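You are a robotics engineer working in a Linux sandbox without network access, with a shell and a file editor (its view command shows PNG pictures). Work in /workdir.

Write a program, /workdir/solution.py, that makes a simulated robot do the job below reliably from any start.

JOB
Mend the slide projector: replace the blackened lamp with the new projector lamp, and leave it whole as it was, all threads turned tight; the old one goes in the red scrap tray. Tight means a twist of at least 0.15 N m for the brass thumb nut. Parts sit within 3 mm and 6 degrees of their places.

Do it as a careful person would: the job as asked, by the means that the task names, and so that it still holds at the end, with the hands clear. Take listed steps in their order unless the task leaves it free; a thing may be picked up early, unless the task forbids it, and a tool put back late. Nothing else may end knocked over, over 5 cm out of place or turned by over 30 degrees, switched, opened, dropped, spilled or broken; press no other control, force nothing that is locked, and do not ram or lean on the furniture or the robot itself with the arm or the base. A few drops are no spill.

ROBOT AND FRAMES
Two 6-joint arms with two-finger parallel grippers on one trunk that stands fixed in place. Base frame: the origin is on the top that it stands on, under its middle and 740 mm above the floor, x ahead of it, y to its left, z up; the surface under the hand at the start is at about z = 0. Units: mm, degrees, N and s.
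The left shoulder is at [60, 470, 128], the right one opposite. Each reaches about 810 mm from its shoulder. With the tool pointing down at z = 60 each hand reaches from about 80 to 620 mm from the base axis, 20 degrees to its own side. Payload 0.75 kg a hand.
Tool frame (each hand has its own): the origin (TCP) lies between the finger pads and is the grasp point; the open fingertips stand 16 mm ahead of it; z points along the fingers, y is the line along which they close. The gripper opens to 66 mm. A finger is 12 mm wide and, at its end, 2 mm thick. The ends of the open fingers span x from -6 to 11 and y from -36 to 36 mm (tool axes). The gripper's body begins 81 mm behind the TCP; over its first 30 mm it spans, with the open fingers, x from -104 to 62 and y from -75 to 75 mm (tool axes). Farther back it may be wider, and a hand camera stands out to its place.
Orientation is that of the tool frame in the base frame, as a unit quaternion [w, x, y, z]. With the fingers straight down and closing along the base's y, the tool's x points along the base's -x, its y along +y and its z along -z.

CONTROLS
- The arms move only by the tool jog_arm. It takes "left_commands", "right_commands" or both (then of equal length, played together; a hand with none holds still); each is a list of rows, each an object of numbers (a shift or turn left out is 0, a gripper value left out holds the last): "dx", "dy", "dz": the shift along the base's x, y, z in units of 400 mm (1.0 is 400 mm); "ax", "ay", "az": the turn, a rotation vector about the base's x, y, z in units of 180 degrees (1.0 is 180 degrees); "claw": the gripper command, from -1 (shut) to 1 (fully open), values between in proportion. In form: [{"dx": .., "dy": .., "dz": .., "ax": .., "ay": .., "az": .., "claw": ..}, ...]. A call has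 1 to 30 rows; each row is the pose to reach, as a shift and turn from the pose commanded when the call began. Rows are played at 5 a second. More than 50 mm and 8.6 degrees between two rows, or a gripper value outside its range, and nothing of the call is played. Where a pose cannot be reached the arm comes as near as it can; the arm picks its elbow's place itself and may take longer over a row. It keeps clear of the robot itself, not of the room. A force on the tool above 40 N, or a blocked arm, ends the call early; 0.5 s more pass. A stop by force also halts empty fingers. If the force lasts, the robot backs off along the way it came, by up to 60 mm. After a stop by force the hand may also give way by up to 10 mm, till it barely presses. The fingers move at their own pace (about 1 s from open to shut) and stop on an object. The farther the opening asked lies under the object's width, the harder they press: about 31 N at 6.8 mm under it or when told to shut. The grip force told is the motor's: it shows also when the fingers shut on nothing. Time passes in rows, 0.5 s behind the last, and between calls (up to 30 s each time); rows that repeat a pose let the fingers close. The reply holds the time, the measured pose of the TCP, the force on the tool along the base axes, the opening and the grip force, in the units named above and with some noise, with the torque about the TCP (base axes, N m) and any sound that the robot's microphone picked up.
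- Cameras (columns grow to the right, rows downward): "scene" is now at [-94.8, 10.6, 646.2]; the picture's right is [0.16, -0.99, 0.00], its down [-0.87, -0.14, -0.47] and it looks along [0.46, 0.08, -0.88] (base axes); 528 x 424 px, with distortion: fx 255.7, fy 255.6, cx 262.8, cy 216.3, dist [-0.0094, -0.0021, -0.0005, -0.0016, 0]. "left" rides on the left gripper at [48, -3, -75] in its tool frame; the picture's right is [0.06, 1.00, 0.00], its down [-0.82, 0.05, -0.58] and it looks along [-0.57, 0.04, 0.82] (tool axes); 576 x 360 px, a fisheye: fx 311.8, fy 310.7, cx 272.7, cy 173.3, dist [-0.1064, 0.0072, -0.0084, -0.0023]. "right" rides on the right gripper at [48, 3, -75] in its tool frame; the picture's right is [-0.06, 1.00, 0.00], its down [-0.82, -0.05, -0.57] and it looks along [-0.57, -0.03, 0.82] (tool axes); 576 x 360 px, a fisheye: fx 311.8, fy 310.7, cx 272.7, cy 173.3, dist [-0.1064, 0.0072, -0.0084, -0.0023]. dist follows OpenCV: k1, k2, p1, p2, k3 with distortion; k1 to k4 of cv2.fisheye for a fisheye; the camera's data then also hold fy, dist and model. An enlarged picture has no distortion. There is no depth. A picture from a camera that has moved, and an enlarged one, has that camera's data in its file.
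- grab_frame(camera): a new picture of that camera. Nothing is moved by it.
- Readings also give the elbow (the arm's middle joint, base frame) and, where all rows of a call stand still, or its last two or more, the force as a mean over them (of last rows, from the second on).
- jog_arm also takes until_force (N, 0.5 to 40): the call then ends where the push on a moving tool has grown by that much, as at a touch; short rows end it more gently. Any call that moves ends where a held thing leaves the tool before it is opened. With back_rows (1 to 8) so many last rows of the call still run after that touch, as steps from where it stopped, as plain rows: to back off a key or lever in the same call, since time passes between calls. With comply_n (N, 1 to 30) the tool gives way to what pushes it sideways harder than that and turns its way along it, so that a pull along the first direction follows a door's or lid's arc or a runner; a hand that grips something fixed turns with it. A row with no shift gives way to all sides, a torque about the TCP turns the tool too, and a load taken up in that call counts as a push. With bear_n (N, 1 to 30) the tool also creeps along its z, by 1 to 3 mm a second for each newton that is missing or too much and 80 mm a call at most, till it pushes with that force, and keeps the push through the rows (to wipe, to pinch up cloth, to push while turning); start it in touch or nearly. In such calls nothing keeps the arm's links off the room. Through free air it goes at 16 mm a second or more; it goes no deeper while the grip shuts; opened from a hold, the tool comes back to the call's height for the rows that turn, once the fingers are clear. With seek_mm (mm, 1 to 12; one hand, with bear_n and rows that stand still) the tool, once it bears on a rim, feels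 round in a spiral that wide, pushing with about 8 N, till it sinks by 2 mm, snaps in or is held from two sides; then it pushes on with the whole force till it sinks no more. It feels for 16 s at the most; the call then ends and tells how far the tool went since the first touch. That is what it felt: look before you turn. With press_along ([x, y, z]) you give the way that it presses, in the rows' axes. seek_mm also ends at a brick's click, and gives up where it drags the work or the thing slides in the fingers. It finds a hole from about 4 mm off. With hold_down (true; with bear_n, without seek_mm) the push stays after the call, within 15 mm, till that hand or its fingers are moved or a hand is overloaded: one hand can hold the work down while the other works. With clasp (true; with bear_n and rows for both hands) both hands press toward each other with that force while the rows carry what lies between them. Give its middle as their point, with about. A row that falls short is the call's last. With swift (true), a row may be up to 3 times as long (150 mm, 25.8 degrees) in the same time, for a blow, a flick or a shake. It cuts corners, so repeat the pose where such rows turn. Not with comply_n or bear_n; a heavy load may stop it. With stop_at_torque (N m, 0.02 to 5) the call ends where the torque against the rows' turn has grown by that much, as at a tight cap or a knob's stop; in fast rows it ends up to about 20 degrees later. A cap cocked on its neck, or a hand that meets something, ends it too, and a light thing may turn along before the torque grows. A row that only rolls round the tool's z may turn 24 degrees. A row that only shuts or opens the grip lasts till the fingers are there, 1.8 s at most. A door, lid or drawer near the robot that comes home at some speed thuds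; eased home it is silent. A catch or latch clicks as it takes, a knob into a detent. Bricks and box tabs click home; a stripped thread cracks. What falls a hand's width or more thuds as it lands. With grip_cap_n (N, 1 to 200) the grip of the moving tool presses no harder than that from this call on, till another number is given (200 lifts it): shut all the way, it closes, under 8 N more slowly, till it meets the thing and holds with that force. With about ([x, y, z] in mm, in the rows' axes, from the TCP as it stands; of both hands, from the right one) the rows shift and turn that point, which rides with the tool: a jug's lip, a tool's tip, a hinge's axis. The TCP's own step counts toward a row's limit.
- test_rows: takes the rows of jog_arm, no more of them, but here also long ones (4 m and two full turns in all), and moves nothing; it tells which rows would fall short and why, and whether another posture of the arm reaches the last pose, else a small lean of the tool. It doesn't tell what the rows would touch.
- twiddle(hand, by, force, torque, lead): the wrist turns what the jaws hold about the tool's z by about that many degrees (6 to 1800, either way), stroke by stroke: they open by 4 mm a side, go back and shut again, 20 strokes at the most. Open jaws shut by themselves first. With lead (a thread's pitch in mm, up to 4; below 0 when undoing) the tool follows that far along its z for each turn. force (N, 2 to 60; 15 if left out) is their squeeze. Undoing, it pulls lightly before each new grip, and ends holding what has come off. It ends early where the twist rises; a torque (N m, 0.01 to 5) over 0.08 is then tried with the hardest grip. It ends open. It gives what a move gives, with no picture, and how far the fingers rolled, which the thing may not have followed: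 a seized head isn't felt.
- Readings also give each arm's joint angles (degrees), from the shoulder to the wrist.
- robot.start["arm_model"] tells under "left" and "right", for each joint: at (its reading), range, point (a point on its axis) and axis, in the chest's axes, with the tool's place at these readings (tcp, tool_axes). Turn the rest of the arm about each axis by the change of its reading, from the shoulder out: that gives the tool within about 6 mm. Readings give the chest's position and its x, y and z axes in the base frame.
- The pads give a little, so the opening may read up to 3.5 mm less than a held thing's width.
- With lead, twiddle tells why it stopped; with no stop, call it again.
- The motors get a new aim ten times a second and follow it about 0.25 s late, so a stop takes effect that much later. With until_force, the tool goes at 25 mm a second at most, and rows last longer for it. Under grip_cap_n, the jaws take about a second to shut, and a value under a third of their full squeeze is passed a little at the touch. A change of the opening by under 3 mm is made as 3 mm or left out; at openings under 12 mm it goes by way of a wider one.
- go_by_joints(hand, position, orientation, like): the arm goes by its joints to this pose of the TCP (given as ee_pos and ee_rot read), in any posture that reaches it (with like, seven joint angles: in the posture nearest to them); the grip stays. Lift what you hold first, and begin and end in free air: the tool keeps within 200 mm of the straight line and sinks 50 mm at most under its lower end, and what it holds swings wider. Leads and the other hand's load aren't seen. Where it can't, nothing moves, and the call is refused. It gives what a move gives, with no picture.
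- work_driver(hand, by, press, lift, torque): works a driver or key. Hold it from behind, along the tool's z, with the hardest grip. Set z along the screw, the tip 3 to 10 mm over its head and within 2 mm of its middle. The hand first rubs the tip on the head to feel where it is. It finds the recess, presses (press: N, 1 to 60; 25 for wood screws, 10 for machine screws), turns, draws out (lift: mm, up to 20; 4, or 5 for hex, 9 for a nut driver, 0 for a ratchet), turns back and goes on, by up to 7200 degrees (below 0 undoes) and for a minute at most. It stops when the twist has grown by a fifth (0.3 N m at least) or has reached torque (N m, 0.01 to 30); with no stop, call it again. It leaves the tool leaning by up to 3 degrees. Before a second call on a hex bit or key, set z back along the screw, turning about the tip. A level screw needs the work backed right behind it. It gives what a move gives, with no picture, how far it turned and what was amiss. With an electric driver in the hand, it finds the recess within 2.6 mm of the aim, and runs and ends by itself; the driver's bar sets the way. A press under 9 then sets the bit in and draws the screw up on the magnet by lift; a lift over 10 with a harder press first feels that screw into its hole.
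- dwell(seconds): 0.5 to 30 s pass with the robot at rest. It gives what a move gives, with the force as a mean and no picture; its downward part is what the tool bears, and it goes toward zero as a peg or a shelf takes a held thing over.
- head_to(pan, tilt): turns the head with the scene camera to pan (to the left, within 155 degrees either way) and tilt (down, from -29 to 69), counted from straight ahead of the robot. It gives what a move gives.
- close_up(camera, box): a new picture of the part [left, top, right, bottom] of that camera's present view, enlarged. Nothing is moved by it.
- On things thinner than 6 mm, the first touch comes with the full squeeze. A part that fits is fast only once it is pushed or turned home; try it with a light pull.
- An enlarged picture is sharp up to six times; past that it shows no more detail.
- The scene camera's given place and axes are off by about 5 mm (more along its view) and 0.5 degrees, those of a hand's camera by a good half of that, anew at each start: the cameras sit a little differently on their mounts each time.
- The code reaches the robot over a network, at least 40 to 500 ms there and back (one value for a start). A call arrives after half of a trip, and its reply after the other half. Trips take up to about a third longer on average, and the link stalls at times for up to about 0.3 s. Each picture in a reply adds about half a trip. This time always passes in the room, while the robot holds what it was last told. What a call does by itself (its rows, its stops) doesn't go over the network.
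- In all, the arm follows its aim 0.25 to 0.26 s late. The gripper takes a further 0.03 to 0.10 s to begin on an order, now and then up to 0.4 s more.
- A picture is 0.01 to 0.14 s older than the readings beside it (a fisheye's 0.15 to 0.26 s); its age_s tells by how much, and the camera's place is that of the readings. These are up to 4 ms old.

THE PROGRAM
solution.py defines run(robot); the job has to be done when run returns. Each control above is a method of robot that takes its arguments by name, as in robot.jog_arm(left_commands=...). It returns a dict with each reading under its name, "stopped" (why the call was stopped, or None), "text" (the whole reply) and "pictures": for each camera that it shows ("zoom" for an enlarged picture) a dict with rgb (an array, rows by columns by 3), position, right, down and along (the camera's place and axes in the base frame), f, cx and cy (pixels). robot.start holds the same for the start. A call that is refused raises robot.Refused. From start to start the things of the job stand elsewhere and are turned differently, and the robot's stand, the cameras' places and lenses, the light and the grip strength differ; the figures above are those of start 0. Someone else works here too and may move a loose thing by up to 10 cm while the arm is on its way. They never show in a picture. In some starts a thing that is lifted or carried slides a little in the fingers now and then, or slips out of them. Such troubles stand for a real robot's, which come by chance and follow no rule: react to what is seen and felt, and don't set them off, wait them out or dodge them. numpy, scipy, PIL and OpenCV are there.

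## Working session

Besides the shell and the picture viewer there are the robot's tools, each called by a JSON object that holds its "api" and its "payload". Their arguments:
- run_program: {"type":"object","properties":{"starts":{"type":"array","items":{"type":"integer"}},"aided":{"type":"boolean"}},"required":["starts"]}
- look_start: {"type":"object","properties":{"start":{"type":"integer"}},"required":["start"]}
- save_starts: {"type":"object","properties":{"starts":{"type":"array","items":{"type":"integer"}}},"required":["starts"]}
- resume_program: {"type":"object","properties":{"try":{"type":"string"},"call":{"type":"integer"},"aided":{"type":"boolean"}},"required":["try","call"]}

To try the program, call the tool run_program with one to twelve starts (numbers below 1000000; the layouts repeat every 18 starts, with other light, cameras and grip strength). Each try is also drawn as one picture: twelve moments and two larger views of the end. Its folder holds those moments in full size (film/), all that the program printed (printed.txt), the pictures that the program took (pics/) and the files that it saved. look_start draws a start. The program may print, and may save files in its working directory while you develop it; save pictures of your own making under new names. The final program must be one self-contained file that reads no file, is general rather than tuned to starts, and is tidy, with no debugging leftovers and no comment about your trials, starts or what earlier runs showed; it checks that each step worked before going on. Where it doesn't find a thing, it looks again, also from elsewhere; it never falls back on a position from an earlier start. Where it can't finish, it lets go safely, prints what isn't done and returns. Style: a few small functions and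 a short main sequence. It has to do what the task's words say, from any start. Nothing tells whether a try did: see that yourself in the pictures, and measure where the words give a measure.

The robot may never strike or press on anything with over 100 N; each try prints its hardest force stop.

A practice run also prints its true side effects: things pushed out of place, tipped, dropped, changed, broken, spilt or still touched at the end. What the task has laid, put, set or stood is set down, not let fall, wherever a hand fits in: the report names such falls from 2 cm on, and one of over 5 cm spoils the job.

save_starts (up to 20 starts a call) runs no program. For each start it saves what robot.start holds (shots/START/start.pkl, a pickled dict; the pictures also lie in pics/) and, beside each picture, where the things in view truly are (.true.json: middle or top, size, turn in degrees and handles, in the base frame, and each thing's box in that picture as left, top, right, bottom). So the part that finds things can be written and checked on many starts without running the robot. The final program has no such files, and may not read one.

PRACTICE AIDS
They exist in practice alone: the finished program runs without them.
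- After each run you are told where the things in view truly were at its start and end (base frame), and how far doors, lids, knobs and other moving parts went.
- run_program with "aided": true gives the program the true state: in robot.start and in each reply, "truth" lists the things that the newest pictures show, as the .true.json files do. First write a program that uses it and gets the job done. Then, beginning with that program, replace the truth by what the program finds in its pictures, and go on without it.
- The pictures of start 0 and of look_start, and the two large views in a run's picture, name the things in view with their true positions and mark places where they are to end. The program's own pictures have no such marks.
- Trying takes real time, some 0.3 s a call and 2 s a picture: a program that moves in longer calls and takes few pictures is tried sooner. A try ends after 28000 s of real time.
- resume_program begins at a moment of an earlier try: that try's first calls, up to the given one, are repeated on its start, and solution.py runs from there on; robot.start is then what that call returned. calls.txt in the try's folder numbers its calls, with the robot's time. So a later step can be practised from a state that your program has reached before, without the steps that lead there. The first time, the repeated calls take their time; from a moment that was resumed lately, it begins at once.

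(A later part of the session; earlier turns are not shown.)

View /workdir/pics/a.png

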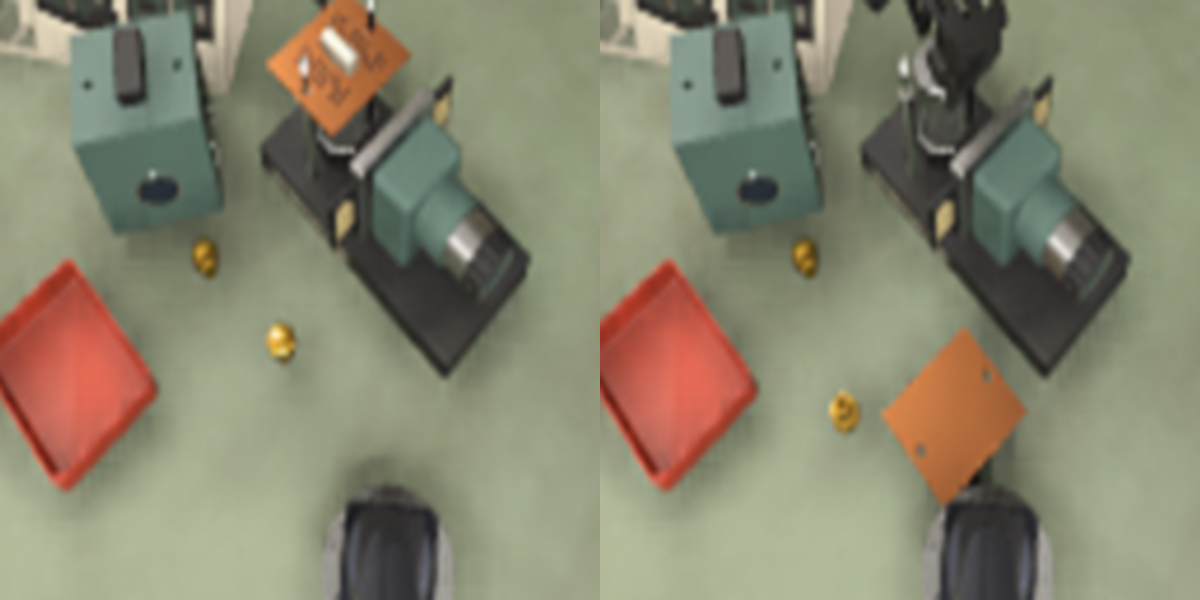

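```bash
cd /workdir && wc -l src/*.py && cat src/a_geom.py src/b_fit.py
```

```text
  162 src/a_geom.py
  309 src/b_fit.py
   60 src/c_kin.py
  203 src/d_shapes.py
  319 src/e_arm.py
  235 src/f_bench.py
  188 src/g_moves.py
  501 src/h_handle.py
  121 src/i_main.py
 2098 total
"""Changes the lamp of a slide projector.

Things are found by their colours and measured by fitting their shapes to the edges in the pictures. Every look at
the projector also corrects what the arms read. Holds, parking places and ways are chosen by the room that they have.
The job itself is at the end of the file.
"""
from collections import namedtuple
from contextlib import suppress
from functools import cached_property, partial
from itertools import product

import numpy as np
import cv2
from scipy import ndimage
from scipy.spatial import ConvexHull
from scipy.spatial.transform import Rotation

UP = np.array([0., 0., 1.])


# ---------------------------------------------------------------- poses (4 x 4, mm and degrees)

def pose(p=(0, 0, 0), R=None):
    T = np.eye(4)
    T[:3, 3] = p
    if R is not None:
        T[:3, :3] = R
    return T


def rot(v):
    return cv2.Rodrigues(np.radians(np.asarray(v, float)))[0]


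def rotvec(R):
    return Rotation.from_matrix(R[:3, :3]).as_rotvec(degrees=True)


def spin(axis, angle):
    """Turns about x, y or z (0, 1, 2), for one angle or many."""
    i, j, a = (axis + 1) % 3, (axis + 2) % 3, np.radians(angle)
    T = np.zeros(np.shape(a) + (4, 4)) + np.eye(4)
    T[..., i, i], T[..., i, j], T[..., j, i], T[..., j, j] = np.cos(a), -np.sin(a), np.sin(a), np.cos(a)
    return T


def flat(x, y, z=0., yaw=0.):
    return pose((x, y, z)) @ spin(2, yaw)


def inv(T):
    return pose(-T[:3, :3].T @ T[:3, 3], T[:3, :3].T)


def apply(T, pts):
    """Points moved by one pose or by many."""
    shift = T[:3, 3] if T.ndim == 2 else T[:, None, :3, 3]
    return np.asarray(pts, float) @ np.swapaxes(T[..., :3, :3], -1, -2) + shift


def nudge(v):
    return pose(v[:3], rot(v[3:]))


def gap(A, B):
    """Shift and turn, along the base axes, that take pose A to pose B."""
    return np.r_[B[:3, 3] - A[:3, 3], rotvec(B[:3, :3] @ A[:3, :3].T)]


def moved(T, v):
    return pose(T[:3, 3] + v[:3], rot(v[3:]) @ T[:3, :3])


def raised(T, by):
    return pose(by * UP) @ T


def backed(T, by):
    return T @ pose(-by * UP)


def bearing(v):
    return np.degrees(np.arctan2(v[1], v[0]))


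def wrap(a, period=360.):
    return (a + period / 2) % period - period / 2


def unit(v):
    v = np.asarray(v, float)
    return v / np.maximum(np.linalg.norm(v, axis=-1, keepdims=True), 1e-9)


def norm(v):
    return float(np.linalg.norm(v))


# ---------------------------------------------------------------- pictures

class View:
    """A picture with its lens; T is the camera's pose."""

    def __init__(self, pic):
        self.rgb = np.asarray(pic['rgb'])
        self.h, self.w = self.rgb.shape[:2]
        axes = np.column_stack([pic['right'], pic['down'], pic['along']])
        self.T = pose(pic['position'], Rotation.from_matrix(axes).as_matrix())
        self.f = np.array([pic['f'], pic.get('fy', pic['f'])])
        self.c = np.array([pic['cx'], pic['cy']])
        self.dist = pic.get('dist')
        self.fisheye = pic.get('model') == 'fisheye'

    def pixels(self, q):
        """Pixels of points given in the camera's frame."""
        q = np.asarray(q, float)
        k = self.dist
        if self.fisheye:
            r = np.maximum(np.hypot(q[..., 0], q[..., 1]), 1e-9)
            a = np.arctan2(r, q[..., 2])
            b = np.minimum(a, 1.15) ** 2
            xy = q[..., :2] * (a * (1 + b * (k[0] + b * (k[1] + b * (k[2] + b * k[3])))) / r)[..., None]
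        else:
            xy = q[..., :2] / np.maximum(q[..., 2:], 1.)
            if k is not None:
                x, y = xy[..., 0], xy[..., 1]
                b = np.minimum(x * x + y * y, 3.)
                s = 1 + b * (k[0] + b * (k[1] + b * k[4]))
                xy = np.stack([x * s + 2 * k[2] * x * y + k[3] * (b + 2 * x * x),
                               y * s + k[2] * (b + 2 * y * y) + 2 * k[3] * x * y], -1)
        return xy * self.f + self.c

    def rays(self, uv):
        """Unit rays, in the camera's frame, through these pixels."""
        want = (np.asarray(uv, float) - self.c) / self.f
        xy = want.copy()
        for _ in range(12):
            if self.fisheye:
                a = np.maximum(np.linalg.norm(xy, axis=-1, keepdims=True), 1e-9)
                q = np.concatenate([xy / a * np.sin(a), np.cos(a)], -1)
            else:
                q = unit(np.concatenate([xy, np.ones_like(xy[..., :1])], -1))
            xy = xy + want - (self.pixels(q * 1000) - self.c) / self.f
        return q

    def inside(self, uv, margin=0):
        return ((uv[..., 0] >= margin) & (uv[..., 0] <= self.w - 1 - margin) &
                (uv[..., 1] >= margin) & (uv[..., 1] <= self.h - 1 - margin))

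    @cached_property
    def tones(self):
        """The picture in tones that make edges in shade and in light about equally strong."""
        rgb = cv2.GaussianBlur(self.rgb.astype(np.float32), (0, 0), 0.8)
        t = np.log(rgb + 0.25 * np.median(rgb) + 4)
        grey = t.mean(2, keepdims=True)
        return np.ascontiguousarray(grey + 1.6 * (t - grey))

    @cached_property
    def hues(self):
        """For each pixel log(red / green), log(blue / green) and log(green)."""
        t = np.log(cv2.GaussianBlur(self.rgb.astype(np.float32), (0, 0), 1.) + 4)
        return np.dstack([t[..., 0] - t[..., 1], t[..., 2] - t[..., 1], t[..., 1]])


# ---------------------------------------------------------------- shapes, and fitting them to pictures

class Solid:
    """A convex piece. Its sharp edges always show, its blunt ones only as an outline."""

    def __init__(self, pts, tint=None, sharp=40., hides=True, shows=True):
        self.pts = np.asarray(pts, float)
        self.tint, self.hides, self.shows = tint, hides, shows
        hull = ConvexHull(self.pts)
        self.planes = np.unique(hull.equations.round(5) + (0, 0, 0, 0.1), axis=0)
        face, corner = np.nonzero(hull.neighbors > np.arange(len(hull.neighbors))[:, None])
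        sides = np.stack([hull.equations[face, :3], hull.equations[hull.neighbors[face, corner], :3]], 1)
        ends = np.stack([hull.simplices[face, (corner + 1) % 3], hull.simplices[face, (corner + 2) % 3]], 1)
        bend = (sides[:, 0] * sides[:, 1]).sum(1)
        real = bend < 0.99999
        self.ends, self.sides = ends[real], sides[real]
        self.sharp = bend[real] < np.cos(np.radians(sharp))
        self.centre = (self.pts.max(0) + self.pts.min(0)) / 2
        self.radius = np.linalg.norm(self.pts - self.centre, axis=1).max()

    def edges(self, eye):
        facing = np.einsum('nsk,nk->ns', self.sides, eye - self.pts[self.ends[:, 0]]) > 0
        return self.ends[(facing[:, 0] != facing[:, 1]) | (self.sharp & facing[:, 0])]

    def span(self, eye, rays):
        """Where the rays enter and leave the piece, in units of their length."""
        slope = rays @ self.planes[:, :3].T
        with np.errstate(divide='ignore', invalid='ignore'):
            t = -(self.planes[:, :3] @ eye + self.planes[:, 3]) / np.where(slope == 0, 1e-12, slope)
        return np.where(slope < 0, t, -1e9).max(1), np.where(slope >= 0, t, 1e9).min(1)


class Mark:
    """A closed line on a surface that faces along `normal`: a hole's rim or a slot."""
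    hides, shows, tint = False, True, None

    def __init__(self, pts, normal):
        self.pts, self.normal = np.asarray(pts, float), np.asarray(normal, float)
        i = np.arange(len(self.pts))
        self.ends = np.stack([i, (i + 1) % len(self.pts)], 1)

    def edges(self, eye):
        return self.ends[unit(eye - self.pts[self.ends[:, 0]]) @ self.normal > 0.08]


def box(x, y, z, round_=0., **kw):
    corners = np.array([(a, b, c) for a in x for b in y for c in z], float)
    if not round_:
        return Solid(corners, **kw)
    out = np.sign(corners - corners.mean(0))
    ball = unit([(i, j, 3 - i - j) for i in range(4) for j in range(4 - i)])
    return Solid(((corners - round_ * out)[:, None] + round_ * out[:, None] * ball).reshape(-1, 3), **kw)


def ring(r, h, at=(0, 0), axis='z', n=32):
    a = np.arange(n) * 2 * np.pi / n
    u, v, w = at[0] + r * np.cos(a), at[1] + r * np.sin(a), np.full(n, float(h))
    return np.column_stack({'z': (u, v, w), 'x': (w, u, v), 'y': (u, w, v)}[axis])


def lathe(profile, at=(0, 0), axis='z', n=32, **kw):
    """A round piece from its (radius, height) pairs."""
    return Solid(np.vstack([ring(r, h, at, axis, n) for r, h in profile]), **kw)


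def hidden(things, q):
    """Which of the points q lie behind a piece of things = [(pieces, pose)], all in the camera's frame."""
    out = np.zeros(len(q), bool)
    far = np.linalg.norm(q, axis=1)
    for pieces, T in things:
        eye, rays = inv(T)[:3, 3], (q / far[:, None]) @ T[:3, :3]
        for s in pieces:
            if s.hides:
                to = s.centre - eye
                near = np.nonzero(~out & (to @ to - (rays @ to) ** 2 < s.radius ** 2))[0]
                if len(near):
                    enter, leave = s.span(eye, rays[near])
                    out[near[np.minimum(leave, far[near]) - np.maximum(enter, 0) > 0.8]] = True
    return out


def outline(view, things, used, step):
    """Points about `step` pixels apart on the visible edges of the used things.

    Rows: thing, piece, first corner, second corner, way between them, point (3), way ahead (3)."""
    rows = []
    for k in used:
        pieces, T = things[k]
        eye = inv(T)[:3, 3]
        for j, s in enumerate(pieces):
            ends = s.edges(eye) if s.shows else ()
            if not len(ends):
                continue
            a, b = s.pts[ends[:, 0]], s.pts[ends[:, 1]]
            qa, qb = apply(T, a), apply(T, b)
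            size = np.linalg.norm(view.pixels(qa) - view.pixels(qb), axis=1)
            size = np.where((qa[:, 2] > 8) & (qb[:, 2] > 8), np.minimum(size, 2000), 0)
            total = np.cumsum(size)
            at = np.arange(step / 2, total[-1], step)
            e = np.searchsorted(total, at)
            t = (1 - (total[e] - at) / size[e])[:, None]
            rows.append(np.column_stack([np.full(len(e), k), np.full(len(e), j), ends[e], t,
                                         a[e] + t * (b[e] - a[e]), unit(b[e] - a[e])]))
    rows = np.vstack(rows) if rows else np.zeros((0, 11))
    q = placed(rows, [T for _, T in things])
    keep = view.inside(view.pixels(q), 3) & (q[:, 2] > 0.42 * np.linalg.norm(q, axis=1))
    rows, q = rows[keep], q[keep]
    return rows[~hidden(things, q)]


def placed(rows, poses, ahead=0.):
    """The points of an outline, for these poses of the things."""
    T = np.asarray(poses)[rows[:, 0].astype(int)]
    return np.einsum('nij,nj->ni', T[:, :3, :3], rows[:, 5:8] + ahead * rows[:, 8:11]) + T[:, :3, 3]


def across(view, rows, poses, reach):
    """Pixels and normals of outline points, and the strength of edges up to `reach` pixels to both sides."""
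    uv = view.pixels(placed(rows, poses))
    along = unit(view.pixels(placed(rows, poses, 0.2)) - uv)
    normal = along[:, ::-1] * (1, -1)
    s = np.arange(-reach - 2, reach + 3)
    total = 0
    for side in (-2, -1, 0, 1, 2):
        at = (uv + side * along)[:, None] + s[None, :, None] * normal[:, None]
        total = total + cv2.remap(view.tones, at.astype(np.float32), None, cv2.INTER_LINEAR,
                                  borderMode=cv2.BORDER_REPLICATE) / 5
    return uv, normal, np.linalg.norm(total[:, 2:] - total[:, :-2], axis=2) / 2


EDGE = 0.022        # strength from which a change of tone counts as an edge


def match(view, rows, poses, spread):
    """For each outline point the likeliest edge: its pixel, the normal and a weight."""
    reach = int(2.5 * spread + 2)
    uv, normal, g = across(view, rows, poses, reach)
    mid = g[:, 1:-1]
    s = np.arange(-reach, reach + 1)
    clear = mid ** 2 / (mid ** 2 + (2 * EDGE) ** 2)
    peak = (mid >= g[:, :-2]) & (mid > g[:, 2:]) & (mid > EDGE / 2)
    score = np.where(peak, clear, 0) * np.exp(-0.5 * (s / spread) ** 2)
    best, i = score.argmax(1), np.arange(len(uv))
    lo, top, hi = g[i, best], g[i, best + 1], g[i, best + 2]
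    off = s[best] + np.clip(0.5 * (hi - lo) / np.maximum(2 * top - lo - hi, 1e-9), -0.5, 0.5)
    return uv + off[:, None] * normal, normal, np.where(score[i, best] > 0, clear[i, best], 0)


class Fit:
    """Moves the things in a view till their edges lie on the picture's edges.

    scene(x) gives the things as [(pieces, pose in the camera's frame)]; x starts as given and is drawn toward 0 with
    the given spread; `used` tells which things count, the others only hide; steps: each round's reach in pixels."""

    def __init__(self, view, scene, spread, used, x, steps):
        prior = np.diag(np.asarray(spread, float) ** -2.)
        self.view, self.scene, self.x, info = view, scene, np.array(x, float), 0
        for px in steps:
            self.rows = outline(view, scene(self.x), used, 10 if px > 3 else 5)
            if len(self.rows) < 6:
                self.off = self.weight = self.thing = np.zeros(0)
                break
            self.found, self.normal, self.weight = match(view, self.rows, [T for _, T in scene(self.x)], px)
            self.thing, start, off = self.rows[:, 0], self.x, self.misses(self.x)
            J = np.column_stack([(self.misses(start + d) - off) / 0.01 for d in 0.01 * np.eye(len(start))])
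            for _ in range(4):
                self.off = off + J @ (self.x - start)
                w = self.weight / (1 + (self.off / (0.5 * px)) ** 2) / (4 * max(px / 1.5, 1))
                info = J.T @ (J * w[:, None])
                self.x = self.x - np.linalg.solve(info + prior, J.T @ (w * self.off) + prior @ self.x)
        self.cov = np.linalg.inv(info + prior)

    def misses(self, x):
        uv = self.view.pixels(placed(self.rows, [T for _, T in self.scene(x)]))
        return ((uv - self.found) * self.normal).sum(1)

    def share(self, thing=None, px=1.2):
        """The part of the outline (of that thing) that lies on an edge; a short outline counts less."""
        of = self.thing == thing if thing is not None else self.thing >= 0
        return float(np.sum((np.abs(self.off[of]) < px) & (self.weight[of] > 0.15)) / max(of.sum(), 30))


def shifts(view, things, used, reach, most=4):
    """The turns of the camera (about its own x and y) that best slide the outline onto edges."""
    rows = outline(view, things, used, 8)
    if len(rows) < 6:
        return [np.zeros(3)]
    uv, normal, _ = across(view, rows, [T for _, T in things], 1)
    gx, gy = (cv2.Sobel(view.tones, cv2.CV_32F, i, 1 - i) / 8 for i in (1, 0))
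    way = np.round(np.arctan2(normal[:, 1], normal[:, 0]) / np.pi * 8).astype(int) % 8
    score = np.zeros((2 * reach + 1,) * 2, np.float32)
    for k in set(way):
        c, s = np.cos(k * np.pi / 8), np.sin(k * np.pi / 8)
        g = np.maximum(((c * gx + s * gy) ** 2 - 3 * (c * gy - s * gx) ** 2).sum(2), 0).astype(np.float32)
        g = np.pad(cv2.GaussianBlur(cv2.dilate(g / (g + 4 * EDGE ** 2), np.ones((3, 3))), (0, 0), 2.5), reach)
        for u, v in uv[way == k].round().astype(int):
            score += g[v:v + 2 * reach + 1, u:u + 2 * reach + 1]
    v, u = np.nonzero(score >= cv2.dilate(score, np.ones((11, 11))))
    best = np.argsort(-score[v, u])[:most]
    a, b = view.rays(uv.mean(0) + np.column_stack([u[best], v[best]]) - reach), view.rays(uv.mean(0))
    return list(np.degrees(np.cross(a, b)))


def first_guesses(spread, slid):
    """Where fits start: as things are thought to be; then, if slid(x, most) is given, slid onto edges and scattered."""
    yield np.zeros(len(spread))
    if slid:
        yield from slid(np.zeros(len(spread)), 2)
        for x in np.random.default_rng(0).normal(size=(10, len(spread))):
            yield from slid(x * spread * (np.arange(len(x)) < 12), 1)


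# ---------------------------------------------------------------- colours, and finding things by them
# Tints are log(red / green) and log(blue / green), counted from the table's in the same camera.

TINTS = {'teal': (-0.15, 0.08), 'brass': (0.27, -0.7), 'red': (0.75, 0.), 'blue': (-0.24, 0.55),
         'wood': (0.25, -0.15), 'copper': (0.5, -0.4), 'steel': (0.06, 0.17), 'dark': None}


def table_hue(view):
    """The commonest colour of what lies in front of the robot."""
    spots = np.mgrid[0:450:8, -400:400:8, 0:1].reshape(3, -1).T
    q = apply(inv(view.T), spots)
    uv = view.pixels(q).round().astype(int)
    uv = uv[view.inside(uv) & (q[:, 2] > 50)]
    seen = view.hues[uv[:, 1], uv[:, 0]]
    seen = seen[seen[:, 2] > np.percentile(seen[:, 2], 80) - 0.6]
    hue = np.median(seen, 0)
    for reach in (0.12, 0.08, 0.05, 0.05):
        hue = np.median(seen[np.linalg.norm(seen[:, :2] - hue[:2], axis=1) < reach], 0)
    return hue


def tinted(view, table, tint):
    """For each pixel, from 0 to 1, how well it shows this tint."""
    off = view.hues - table.astype(np.float32)
    light = np.clip(2.5 * off[..., 2] + 2.6, 0, 1)
    if tint == 'dark':
        return 1 - np.clip(2.5 * off[..., 2] + 1.7, 0, 1)
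    if tint == 'table':
        return light * np.exp(-0.5 * ((off[..., :2] ** 2).sum(2) / 0.04 ** 2 + (np.maximum(off[..., 2], 0) / 0.2) ** 2))
    want = np.float32(TINTS[tint])
    much = np.clip(off[..., :2] @ want / (want @ want), 0.7, 1.7)
    near = np.exp(-0.5 * ((off[..., :2] - much[..., None] * want) ** 2).sum(2) / (0.02 + 0.2 * norm(want)) ** 2)
    return near * light if tint == 'steel' else near


def paint(view, scene, value=lambda piece: 1):
    """A picture of scene = [(pieces, pose in the camera's frame)], each piece with its value."""
    out = np.zeros((view.h, view.w), np.uint8)
    pieces = [(s, apply(T, s.pts)) for some, T in scene for s in some if isinstance(s, Solid)]
    for s, q in sorted(pieces, key=lambda p: -np.linalg.norm(p[1], axis=1).mean()):
        if q[:, 2].max() > 20:
            uv = np.clip(view.pixels(q), -4000, 4000).round().astype(np.int32)
            cv2.fillConvexPoly(out, cv2.convexHull(uv), value(s))
    return out


def on_level(view, uv, z):
    """Where the ray through a pixel is at this height."""
    ray = view.T[:3, :3] @ view.rays(np.asarray(uv, float))
    return view.T[:3, 3] + ray * (z - view.T[2, 3]) / min(ray[2], -0.05)


def guesses(view, thing, parts, others, likely):
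    """Poses of a thing on the table (with its parts, [(pieces, pose on it)]) that suit the colours, best first.

    others: what else is known to be in the picture; likely(point) tells where the thing may be."""
    values, table, eye = {tint: i + 1 for i, tint in enumerate(TINTS)}, table_hue(view), inv(view.T)
    covered = cv2.dilate(paint(view, others), np.ones((3, 3))) > 0
    maps = {values[tint]: np.where(covered, 0, 2 * tinted(view, table, tint) ** 0.5 - 1).astype(np.float32)
            for tint in {s.tint for some, _ in parts for s in some if s.tint}}
    _, _, stats, centres = cv2.connectedComponentsWithStats(np.uint8(maps[values[thing.tint]] > 0.3))
    blobs = [centres[i] for i in np.argsort(-stats[:, 4]) if i and stats[i, 4] > 5]
    rated = []
    for rest in thing.rests:
        height, period = apply(rest, thing.centre)[2], thing.period if rest[2, 2] ** 2 > 0.5 else 360
        seeds = [p for p in (on_level(view, uv, height) for uv in blobs[:60]) if likely(p)]
        for seed, yaw in product(seeds[:5], np.arange(0, max(period, 1), 12)):
            T = thing.resting(seed, yaw, rest)
            drawn = paint(view, [(some, eye @ T @ at) for some, at in parts], lambda s: values.get(s.tint, 99))
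            cover, shift = slide(drawn, maps)
            rated.append((cover, pose(on_level(view, view.pixels(apply(eye, seed)) + shift, seed[2]) - seed) @ T))
    distinct = []
    for cover, T in sorted(rated, key=lambda g: -g[0]):
        apart = all(norm(gap(T, other) * np.repeat((1, 0.8), 3)) > 30 for other in distinct)
        if len(distinct) < 4 and cover > 0.05 and apart and likely(apply(T, thing.centre)):
            distinct.append(T)
    return distinct


def slide(drawn, maps):
    """How well, from -1 to 1, a drawing's values can be laid on their maps, and the shift that does it."""
    x, y, w, h = cv2.boundingRect(drawn)
    if w * h < 9 or w * h > drawn.size * 0.9:
        return -1., np.zeros(2)
    r, total, weight = int(0.5 * max(w, h)) + 2, 0, 0
    for value, m in maps.items():
        mask = np.float32(drawn[y:y + h, x:x + w] == value)
        if mask.any():
            window = cv2.getRectSubPix(m, (w + 2 * r, h + 2 * r), (x + (w - 1) / 2, y + (h - 1) / 2))
            total = total + cv2.matchTemplate(window, mask, cv2.TM_CCORR) / mask.sum() ** 0.7
            weight += mask.sum() ** 0.3
    if not weight:
        return -1., np.zeros(2)
    _, best, _, at = cv2.minMaxLoc(total)
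    return best / weight, np.array(at, float) - r
```

```bash
cd /workdir && cat src/d_shapes.py src/f_bench.py
```

```text
# ---------------------------------------------------------------- the things
# The projector's frame has its origin on the table under the lamp, with x toward the lens.
# Every other thing has its origin in the middle of its underside.

Hold = namedtuple('Hold', 'T width')        # the tool's pose in a thing's frame, and what the jaws then span
DOWN = np.diag([-1., 1, -1, 1])             # a tool that points down
TIPS = np.array([2.5, 0, 15.8])             # the middle between the fingertips


class Shape:
    """Pieces to be seen, and boxes (low corner, high corner) to keep clear of."""

    def __init__(self, pieces, boxes=None):
        self.pieces = pieces
        self.boxes = np.array(boxes or bounds(pieces), float)
        self.skin = np.vstack([skin(*b) for b in self.boxes])
        low, high = self.skin.min(0), self.skin.max(0)
        self.centre, self.size = (low + high) / 2, high - low

    def distance(self, pts):
        """How far the points are from its boxes; below 0 inside them."""
        far = np.linalg.norm(np.maximum(np.abs(pts - self.centre) - self.size / 2, 0), axis=1)
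        near = pts[far < 40, None]
        out = np.maximum(self.boxes[:, 0] - near, near - self.boxes[:, 1])
        far[far < 40] = (np.linalg.norm(np.maximum(out, 0), axis=2) + np.minimum(out.max(2), 0)).min(1)
        return far


class Thing(Shape):
    """T is its pose on what it is `on`: an arm, the projector, or None for the table.

    period: the turn after which it looks the same (0 if round); rests: how it can lie about;
    seat: its place on the projector; mouths: heights over the seat at which it meets something that it must fit;
    holds, side_holds: how to take it as it stands and as it lies; odd_holds: how else, if it lies awkwardly;
    squeeze: the grip on it, in N; weight: how far it makes the arm sag."""

    def __init__(self, name, pieces, tint, period, rests=(np.eye(4),), boxes=None,
                 seat=None, mouths=(), holds=(), side_holds=(), odd_holds=(), squeeze=20, weight=0.):
        super().__init__(pieces, boxes)
        self.name, self.tint, self.period, self.rests = name, tint, period, rests
        self.seat, self.mouths, self.squeeze, self.weight = seat, mouths, squeeze, weight
        self.holds, self.side_holds, self.odd_holds = holds, side_holds, odd_holds
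        self.corners = np.vstack([s.pts for s in pieces])
        self.on, self.T, self.lost = None, None, False

    def now(self):
        return self.T if self.on is None else self.on.now() @ self.T

    def put_at(self, T, on):
        self.on, self.T = on, T if on is None else inv(on.now()) @ T

    def middle(self):
        return apply(self.now(), self.centre)

    def resting(self, place, yaw, rest):
        """Its pose on the table with its middle over that place."""
        return flat(*place[:2], 0, yaw) @ pose(-apply(rest, self.centre) * (1, 1, 0)) @ rest

    def upright(self):
        return self.now()[2, 2] > 0.8


def bounds(pieces):
    return [(s.pts.min(0), s.pts.max(0)) for s in pieces if isinstance(s, Solid)]


def skin(low, high, step=16):
    """Points on a box."""
    ticks = [np.linspace(a, b, int((b - a) / step) + 2) for a, b in zip(low, high)]
    grid = np.stack(np.meshgrid(*ticks), -1).reshape(-1, 3)
    return grid[(np.isclose(grid, low) | np.isclose(grid, high)).any(1)]


def blocks(*spans, around=()):
    """A shape made of boxes, with more of them around it that are only to be kept clear of."""
    pieces = [box(*s) for s in spans]
    return Shape(pieces, [*bounds(pieces), *around])


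def from_above(depth, width, yaws, tilts=(0,), tips=TIPS):
    """Holds with the fingertips down to this height of the thing."""
    return [Hold(flat(0, 0, depth + abs(tilt) / 12, yaw) @ DOWN @ spin(1, tilt) @ pose(-tips), width)
            for tilt in tilts for yaw in yaws]


def from_side(places, past, tilts):
    """Holds across a round thing at (height, width), the fingertips so far past its axis, tilted toward its top."""
    return [Hold(flat(0, 0, height) @ spin(1, 90 + tilt) @ spin(2, flip) @ pose(p * UP - TIPS), width)
            for p in past for height, width in places for tilt in tilts for flip in (180, 0)]


def tipped(angle, height):
    return pose(height * UP) @ spin(1, angle)


def rounded(x, y, r, z):
    """Points round a rectangle with round corners."""
    corners = np.repeat([(1, 1, 0), (-1, 1, 0), (-1, -1, 0), (1, -1, 0)], 4, 0)
    return corners * (x - r, y - r, 0) + ring(r, z, n=16)


def make_projector():
    body = [box((-58.8, 190.8), (-58.8, 58.8), (0, 34), 4, tint='dark'), box((59, 72), (-45, 45), (30, 125), 2.5),
            box((72, 116), (-36, 36), (26, 120), 7.7, tint='teal'), box((62.2, 68), (-74.8, 74.8), (64, 111.7))]
    lens = [lathe([(27, 110), (27, 146.2)], (0, 84), 'x', tint='teal'), lathe([(24, 140), (24, 168)], (0, 84), 'x'),
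            lathe([(25, 167), (25, 186)], (0, 84), 'x', tint='dark')]
    posts = [lathe(profile, (0, y), n=16) for y in (-38, 38)
             for profile in ([(5.5, 34), (5.5, 139)], [(2.9, 139), (2.9, 173.5), (2.3, 174.4)])]
    socket = [lathe([(19, 34), (19, 46)]), Mark(ring(6.3, 44), UP)]
    return Thing('projector', body + lens + posts + socket, 'teal', 360)


def make_nut(y):
    pieces = [lathe([(11.7, 19.5), (11.7, 31)], tint='brass'), lathe([(6.5, 0), (6.5, 19.6)], tint='brass')]
    return Thing('thumb nut', pieces, 'brass', 0, (np.eye(4), tipped(180, 31), tipped(75, 6.5), tipped(90, 11.7)),
                 seat=flat(0, y, 162), mouths=(12.4,), holds=from_above(13, 23.4, (0, 90, 180, 270), tips=TIPS * UP),
                 side_holds=from_side([(26, 23.4)], (5,), (43,)),
                 odd_holds=from_side([(25, 23.4)], (5,), (0, 20, -20, 43)) + from_side([(9, 13)], (4,), (-43,)))


def make_hood():
    pieces = [box((-47, 47), (-53, 53), (0, 128), tint='teal'),
              box((-28, 28), (-12, 12), (127, 145.3), 3, tint='dark')]
    tilts = (0, -12, 12, -22, 22, -32, 32)
    return Thing('hood', pieces, 'teal', 180, seat=flat(0, 0, 34), mouths=(107, 15), squeeze=200, weight=1.,
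                 holds=from_above(129, 24, (0, 180), tilts) + from_above(129, 56, (90, 270), tilts[1:]),
                 odd_holds=from_above(129, 24, (0, 180), (-40, 40)) + from_above(129, 56, (90, 270), (-40, 40)))


def make_baffle():
    slots = [Mark([(-30, y - 0.9, 1.5), (30, y - 0.9, 1.5), (30, y + 0.9, 1.5), (-30, y + 0.9, 1.5)], UP)
             for y in (-26, -20, -14, 14, 20, 26)]
    pieces = [box((-41, 41), (-47, 47), (0, 1.5), tint='copper'), box((-18, 18), (-6, 6), (0, 17), 2)] + slots
    return Thing('heat baffle', pieces, 'copper', 180, seat=flat(0, 0, 139), mouths=(35.4, 23), squeeze=200,
                 holds=from_above(2.7, 12, (0, 180), (0, -12, 12)),
                 odd_holds=from_above(2.7, 12, (0, 180), (-6, 6, -40, 40)) +
                 from_above(2.7, 36, (90, 270), (0, -12, 12, -40, 40)))


def make_chimney():
    pieces = [lathe([(23, 0), (23, 26.3)]), Mark(ring(20, 26.3), UP),
              lathe([(22.3, 26.5), (22.3, 73)], hides=False, shows=False),
              lathe([(22.9, 73), (22.9, 96.5), (22.5, 100.5)], sharp=50), Mark(ring(5.8, 100.5), UP),
              lathe([(22, 99), (22, 100)], tint='steel', shows=False)]
    return Thing('chimney', pieces, 'steel', 0, (np.eye(4), tipped(180, 100.5), tipped(90, 23)),
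                 seat=flat(0, 0, 34), mouths=(84, 12), holds=from_above(80, 45.5, (70, 110, 250, 290), (0, -12, 12)),
                 side_holds=from_side([(66, 45)], (8,), (45, 38)),
                 odd_holds=from_side([(60, 45)], (8,), (45, 0, 20)) + from_side([(36, 45)], (8,), (-45, -20)))


def make_lamp(name, dome):
    pieces = [lathe([(3.9, 0), (5.9, 2.8), (5.9, 11.5)], n=16), lathe([(14.4, 11.5), (14.4, 27.7)], tint='brass'),
              lathe([(14.4, 27.7), (16, 32), (16, 73)], hides=dome == 'dark'),
              lathe([(16, 73), (15.2, 80), (10.8, 85), (1, 87.5)], tint=dome)]
    return Thing(name, pieces, 'brass' if dome == 'dark' else dome, 0, (tipped(90, 18),),
                 seat=flat(0, 0, 35), mouths=(11,), squeeze=28, holds=from_above(65, 32, (70, 110, 250, 290)),
                 side_holds=from_side([(38, 32), (20, 28.8), (45, 32)], (8, 4), (0, -20, 20)),
                 odd_holds=from_side([(56, 32), (67, 32)], (8, 4), (0, -20, 20)) +
                 from_side([(38, 32), (20, 28.8), (67, 32)], (6,), (-35, 35, -50, 50)))


def make_tray():
    pieces = [Solid(np.vstack([rounded(64, 49, 9, 0), rounded(65, 50, 9, 29.5)]), 'red', sharp=100, hides=False),
              Mark(rounded(62, 47, 6, 30), UP)]
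    walls = [((-65, -50, 0), (-62, 50, 30)), ((62, -50, 0), (65, 50, 30)),
             ((-65, -50, 0), (65, -47, 30)), ((-65, 47, 0), (65, 50, 30))]
    return Thing('scrap tray', pieces, 'red', 180, boxes=walls + [((-65, -50, 0), (65, 50, 3))])


def make_board():
    pieces = [box((-55, 55), (-45, 45), (0, 7.6), tint='wood'), box((-15, 15), (-7, 23), (7.6, 20.8), tint='wood'),
              Mark(ring(6.7, 20.8, (0, 8)), UP)]
    return Thing('lamp board', pieces, 'wood', 360)


# ---------------------------------------------------------------- the robot's own shape

def make_finger(side):
    """A finger in the tool's frame, with the jaws shut. It is drawn a little too thick, to hide its own edges."""
    z = np.r_[np.linspace(15.8, -50, 9), -78]
    x0, x1, y0, y1 = (np.interp(-z, (-15.8, 50), ends) for ends in ((-0.9, -24.7), (8.7, 24.1), (0, 6.5), (1.8, 23.1)))
    corners = np.array([[(x, side * y, h) for x in (a, b) for y in (c, d)] for a, b, c, d, h in zip(x0, x1, y0, y1, z)])
    thick = np.vstack([corners[[0, -2, -1]].reshape(-1, 3) + d for d in product((-1, 1), (-0.8, 0.8), (0.6,))])
    finger = Shape([Solid(thick)], [(corners[i:i + 2].min((0, 1)), corners[i:i + 2].max((0, 1))) for i in range(9)])
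    finger.skin = np.vstack([corners, (corners[:, :2] + corners[:, 2:]).repeat(2, 1) / 2]).reshape(-1, 3)
    finger.exact = [Solid(corners[[0, -2]].reshape(-1, 3), sharp=100)]
    return finger


FINGERS = {side: make_finger(side) for side in (-1, 1)}
HAND = blocks(((-22, 24), (-75, 75), (-112, -78)), ((-28, 28), (-32, 32), (-230, -105)),
              ((-106, -20), (-24, 24), (-142, -92)), ((20, 62), (-10, 10), (-100, -70)))
FOREARM = blocks(((-35, 35), (-35, 35), (-30, 320)))
UPPER_ARM = blocks(((-40, 40), (-35, 35), (165, 330)))
POLE = Shape([Solid([(x - z * 0.3, y, z) for x, y, z in product((-26, 26), (-26, 26), (0, 520))]),
              box((-48, 48), (-48, 48), (0, 20))],
             [((-48, -48, 0), (48, 48, 20))] +
             [((-50 - z * 0.3, -26, z), (26 - z * 0.3, 26, z + 80)) for z in range(0, 640, 80)])
FOOT = blocks(((-105, 105), (-45, 45), (-128, -103)), ((-75, 75), (-100, 100), (-128, -103)),
              ((-60, 60), (-60, 60), (-128, 60)), ((-210, -50), (-50, 50), (-128, -45)),
              around=[((-76, -76, -128), (76, 76, 62)), ((-100, -100, -128), (100, 100, -30))])


# ---------------------------------------------------------------- the bench: seeing

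CELL, CORNER = 10., np.array([-400., -800.])        # the map of the table
TALL = 280.                                         # height taken for anything large that is not known
SURE = 0.65                                         # share of its outline by which a thing counts as seen


class Bench:
    """The table with its things, the robot's eyes and arms, and what is known of them."""

    def __init__(self, robot):
        self.belief = Belief(left=Arm.spread, right=Arm.spread, head=Head.spread, projector=np.array([30, 30, 10]))
        self.robot, self.head = robot, Head(robot, self.belief)
        self.arms = [Arm(robot, side, self.belief) for side in ('left', 'right')]
        self.projector, self.tray, self.board = make_projector(), make_tray(), make_board()
        self.nuts = [make_nut(-38), make_nut(38)]
        self.hood, self.baffle, self.chimney = make_hood(), make_baffle(), make_chimney()
        self.old, self.new = make_lamp('old lamp', 'dark'), make_lamp('new lamp', 'blue')
        parts = [*self.nuts, self.hood, self.baffle, self.chimney, self.old]
        for part in parts:
            part.on, part.T = self.projector, part.seat
        self.things = [self.projector, *parts, self.new, self.tray, self.board]
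        self.stand = [(POLE, np.eye(4))] + [(FOOT, pose(arm.chain.shoulder)) for arm in self.arms]
        self.main = self.arms[0]            # the arm that works at the projector
        self.bare = self.to_wall = None     # maps of the table
        self.reserved = []                  # room that is kept free when parts are set down

    def known(self):
        return [t for t in self.things if (t.on if isinstance(t.on, Thing) else t).T is not None]

    def other(self, arm):
        return self.arms[arm is self.arms[0]]

    def shown_on(self, thing):
        """The parts on a thing, but for those under the hood."""
        return [t for t in ([*self.nuts, self.hood] if self.hood.on is thing else self.things) if t.on is thing]

    def robot_in(self, view, eye):
        """The robot's own pieces, as that eye sees them."""
        shapes = self.stand + [s for arm in self.arms for s in arm.shapes()[:2 if arm is eye else 5]]
        return [(shape.pieces, inv(view.T) @ T) for shape, T in shapes]

    def scene(self, view, eye, without=()):
        return [(t.pieces, inv(view.T) @ t.now()) for t in self.known() if t not in without] + self.robot_in(view, eye)

    def fit(self, view, eye, loose, camera=np.full(6, 1e-3), slides=0):
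        """Fit the camera and things, loose = {thing: (frame, spread)}, each about its frame; the first thing leads.

        slides: the reach, in mm, of a search beforehand. Returns the fit, how well it went, and the things' poses."""
        things, frames = list(loose), [frame for frame, _ in loose.values()]
        before, rest = [inv(frame) @ t.now() for t, frame in zip(things, frames)], self.scene(view, eye, things)
        spread, used = np.concatenate([camera] + [s for _, s in loose.values()]), range(len(things))
        middle, camera_loose = apply(inv(view.T), things[0].middle()), camera[3] > 0.1
        px = view.f[0] / norm(middle)

        def poses(x):
            return [frame @ nudge(v) @ T for frame, v, T in zip(frames, x[6:].reshape(-1, 6), before)]

        def scene(x):
            fixed, free = inv(view.T), inv(view.T @ nudge(x[:6]))
            return [(t.pieces, (fixed if t.on is eye else free) @ T) for t, T in zip(things, poses(x))] + rest

        def slid(x, most):
            for turn in shifts(view, scene(x), used, int(np.clip(slides * px, 8, 130)), most):
                way = frames[0][:3, :3].T @ view.T[:3, :3] @ (rot(turn).T @ middle - middle)
                yield x + np.r_[np.zeros(3), turn * camera_loose, way * (not camera_loose), np.zeros(len(x) - 9)]

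        steps, best = (max(2.2 * px, 8), max(1.4 * px, 6), 5, 3, 2, 1.5, 1.5), (-1, None)
        for i, x in enumerate(first_guesses(spread, slid if slides else None)):
            fit = Fit(view, scene, spread, used, x, steps)
            best = max(best, (fit.share(px=max(1.2, 0.35 * px)), fit), key=lambda b: b[0])
            if best[0] > 0.85 - 0.03 * i:
                break
        return best[1], best[0], poses(best[1].x)

    def play_of(self, thing, eye, doubt):
        """The frame about which a thing may be off, and by how much."""
        if thing.on is eye:
            return eye.now() @ pose(TIPS), np.array([doubt + 1.5, 0.5, doubt + 1.5, 1, doubt + 4, 1.5])
        tilt = 1.5 if thing.on is None and thing.upright() else 4
        return pose(thing.middle()), np.array([doubt, doubt, min(doubt, 4), tilt, tilt, 1 + doubt / 2])

    def look(self, eye, thing, doubt=3., view=None):
        """Measure a thing that is within about `doubt` mm of where it is thought to be. Returns how well it is seen."""
        view = view or eye.picture(thing.middle(), norm(thing.size) / 2 + 4 + 1.5 * doubt)
        loose = {t: self.play_of(thing, eye, doubt) for t in [thing] + self.shown_on(thing)}
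        _, share, poses = self.fit(view, eye, loose, slides=2.5 * doubt * (doubt > 2))
        if share < SURE + 0.1 and doubt < 5:
            return self.look(eye, thing, 7.)
        if share > SURE:
            thing.put_at(poses[0], thing.on)
        return share

    def sight(self, eye, part=None, doubt=1.5, radius=75):
        """Measure the eye against the projector, and with it the thing in its hand and the given part."""
        projector, shown = self.projector, self.hood if self.hood.on is eye else part
        view = eye.picture(shown.middle() if shown else apply(projector.now(), (20, 0, 115)),
                           radius + 2 * doubt + 25 * (self.hood.on is eye))
        loose = {projector: (projector.now(), np.full(6, 1e-3))}
        for t in self.known():
            if t is part or t.on is eye:
                loose[t] = self.play_of(t, eye, 1.5 if t.on is eye else 3.)
            elif t in self.shown_on(projector):
                loose[t] = t.now(), np.array([0.4, 0.4, 0.3, 0.15, 0.15, 0.4])
        fit, share, poses = self.fit(view, eye, loose, np.repeat([1.6, 0.45], 3) * doubt, 4 * doubt * (doubt > 2))
        if share < (0.7 if doubt < 8 else 0.6):
            if doubt > 8:
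                lose(projector)
            if eye.held:
                self.look(eye, eye.held, 7.)
            return self.sight(eye, part, 9., radius + 20)
        for k, (t, T) in enumerate(zip(loose, poses)):
            if (t is part or t.on is eye) and fit.share(k, 2) > 0.6:
                t.put_at(T, t.on)
            elif t is part:
                lose(t)
        self.belief.loosen('projector', np.array([0.15, 0.15, 0.05]) * (100 if doubt > 8 else 1))
        self.belief.loosen(eye.side, 0.03 * (np.arange(len(eye.spread)) < 6))
        self.learn_from(eye, view, fit)

    def learn_from(self, eye, view, fit):
        """Share out between the eye and the projector's place how far the camera was off in a fit."""
        place = self.projector.now()
        seen = inv(view.T @ nudge(fit.x[:6])) @ place

        def miss(x, p):
            d = seen @ inv(place @ flat(p[0], p[1], 0, p[2])) @ view.pose(x)
            return np.r_[d[:3, 3], rotvec(d)]

        self.learn((eye.side, 'projector'), miss, fit.cov[:6, :6] + np.diag([0.15] * 3 + [0.04] * 3) ** 2)

    def learn(self, names, miss, noise):
        self.belief.learn(names, miss, noise)
        x, y, yaw = self.belief['projector']
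        self.projector.T = self.projector.T @ flat(x, y, 0, yaw)
        self.belief.x[self.belief.part['projector']] = 0

    def sight_fingers(self, arm):
        """Measure the camera against its own fingers."""
        def scene(x):
            tool = inv(arm.camera() @ nudge(x[:6]))
            return [(FINGERS[s].exact, tool @ pose((0, s * (arm.width + x[6]) / 2, 0))) for s in FINGERS]

        view, mount, tips = arm.picture(arm.now()[:3, 3], 38), arm.belief[arm.side][30:], apply(inv(arm.camera()), TIPS)
        turns = shifts(view, scene(np.zeros(7)), (0, 1), 70, 3)
        fits = [Fit(view, scene, [4] * 3 + [0.3] * 3 + [0.5], (0, 1), np.r_[tips - rot(turn).T @ tips, np.zeros(4)],
                    (14, 10, 7, 5, 3, 2, 2)) for turn in turns]
        fit = max(fits, key=lambda f: f.share(px=2))
        if fit.share(px=2) > 0.8:
            noise = fit.cov[:6, :6] + np.diag([0.3] * 3 + [0.1] * 3) ** 2
            self.learn((arm.side,), lambda x: x[30:] - mount - fit.x[:6], noise)

    def may_be_at(self, thing, near, point):
        """Whether a point is within reach, or near a given one, and not inside one of the large things."""
        large = [(t, t.T) for t in (self.projector, self.hood) if t is not thing and t.on is None and t.T is not None]
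        within = norm(point) < 750 if near is None else norm((point - near)[:2]) < 170
        return within and self.clearance(point[None], large)[0] > 5

    def spot(self, eye, thing, near=None, view=None):
        """Find a thing on the table by its colours, and make sure of it by its edges."""
        view, was = view or eye.wide(), (thing.on, thing.T)
        parts = [t for t in self.things if t.on is thing]
        drawn = [(thing.pieces, np.eye(4))] + [(t.pieces, t.T) for t in self.shown_on(thing)]
        found, close, at = [], None, None
        likely = partial(self.may_be_at, thing, near)
        for T in guesses(view, thing, drawn, self.scene(view, eye, [thing, self.board, self.tray] + parts), likely):
            best = max([f[0] for f in found], default=0)
            thing.on, thing.T = None, T
            if best > 0.85 or best > 0.7 and norm(thing.middle() - at) > 25:
                break
            if close is None or norm(thing.middle() - at) > 25:
                at = thing.middle()
                close = eye.picture(at, norm(thing.size) / 2 + 25)
            found.append((self.look(eye, thing, 8., close) * likely(thing.middle()), thing.T))
        share, T = max(found, key=lambda f: f[0], default=(0, None))
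        if share < SURE:
            thing.on, thing.T = was
            return False
        if thing.period == 180 and was[1] is not None and was[0] is None and T[:3, 0] @ was[1][:3, 0] < 0:
            T = T @ spin(2, 180)
        thing.T = flat(*T[:2, 3], 0, bearing(T[:, 0])) if thing is self.projector else T
        self.belief.loosen('projector', np.array([4, 4, 1.5]) * (thing is self.projector))
        return True

    # -- room

    def map_table(self, view):
        """For each cell of the table: how far to the edge of the bare table, and to something large and unknown."""
        cells = np.moveaxis(np.mgrid[:120, :160], 0, -1) * CELL + CORNER
        q = apply(inv(view.T), np.dstack([cells, np.zeros(cells.shape[:2])]))
        uv = view.pixels(q)
        u, v = np.clip(uv, 0, (view.w - 1, view.h - 1)).round().astype(int).transpose(2, 0, 1)
        covered = cv2.dilate(paint(view, self.scene(view, self.head)), np.ones((9, 9)))
        seen = view.inside(uv) & (q[..., 2] > 0.5 * np.linalg.norm(q, axis=2)) & (covered[v, u] == 0)
        bare = seen & (cv2.medianBlur(tinted(view, table_hue(view), 'table'), 5)[v, u] > 0.15)
        bare = ndimage.binary_opening(bare | ~seen, iterations=3) & bare
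        other = ~bare[tuple(ndimage.distance_transform_edt(~seen, return_distances=False, return_indices=True))]
        label, _ = ndimage.label(ndimage.binary_opening(other, iterations=2, border_value=1))
        large = (label > 0) & (np.bincount(label.ravel())[label] > 500)
        self.bare, self.to_wall = (CELL * ndimage.distance_transform_edt(m) for m in (bare, ~large))

    @staticmethod
    def on_map(values, pts):
        return ndimage.map_coordinates(values, ((np.atleast_2d(pts)[:, :2] - CORNER) / CELL).T, order=1, mode='nearest')

    def clearance(self, pts, shapes, walls=True):
        """How far each point is from these shapes and, where walls is true, from what is large and unknown."""
        far = np.full(len(pts), 99.)
        if self.to_wall is not None:
            to_wall = np.hypot(np.maximum(self.on_map(self.to_wall, pts) - CELL, 0), np.maximum(pts[:, 2] - TALL, 0))
            far = np.where(walls, to_wall, far)
        for shape, T in shapes:
            far = np.minimum(far, shape.distance(apply(inv(T), pts)))
        return far

    def obstacles(self, arm, skip=()):
        return [(t, t.now()) for t in self.known() if t.on is not arm and t not in skip] + self.stand

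    def room(self, *what):
        return float(self.rooms(*what).min())

    def rooms(self, arm, qs, width=None, skip=(), other=None):
        """The room, beyond a margin, that the arm has at each of these sets of joint angles.

        Things in skip don't count; other: the other arm's shapes, if it is to be elsewhere by then."""
        own, margins = arm.shapes(np.atleast_2d(qs), width), [1.5, 1.5, 7, 12, 13]
        if arm.held and arm.held not in skip:
            own, margins = own + [(arm.held, own[2][1] @ arm.held.T)], margins + [4]
        pts = np.hstack([apply(T, shape.skin) for shape, T in own])
        margin = np.broadcast_to(np.repeat(margins, [len(shape.skin) for shape, _ in own]), pts.shape[:2])
        shapes = self.obstacles(arm, skip) + (self.other(arm).shapes() if other is None else other)
        far = self.clearance(pts.reshape(-1, 3), shapes, margin.ravel() < 13).reshape(margin.shape)
        return (np.minimum(far, pts[..., 2]) - margin).min(1)
```

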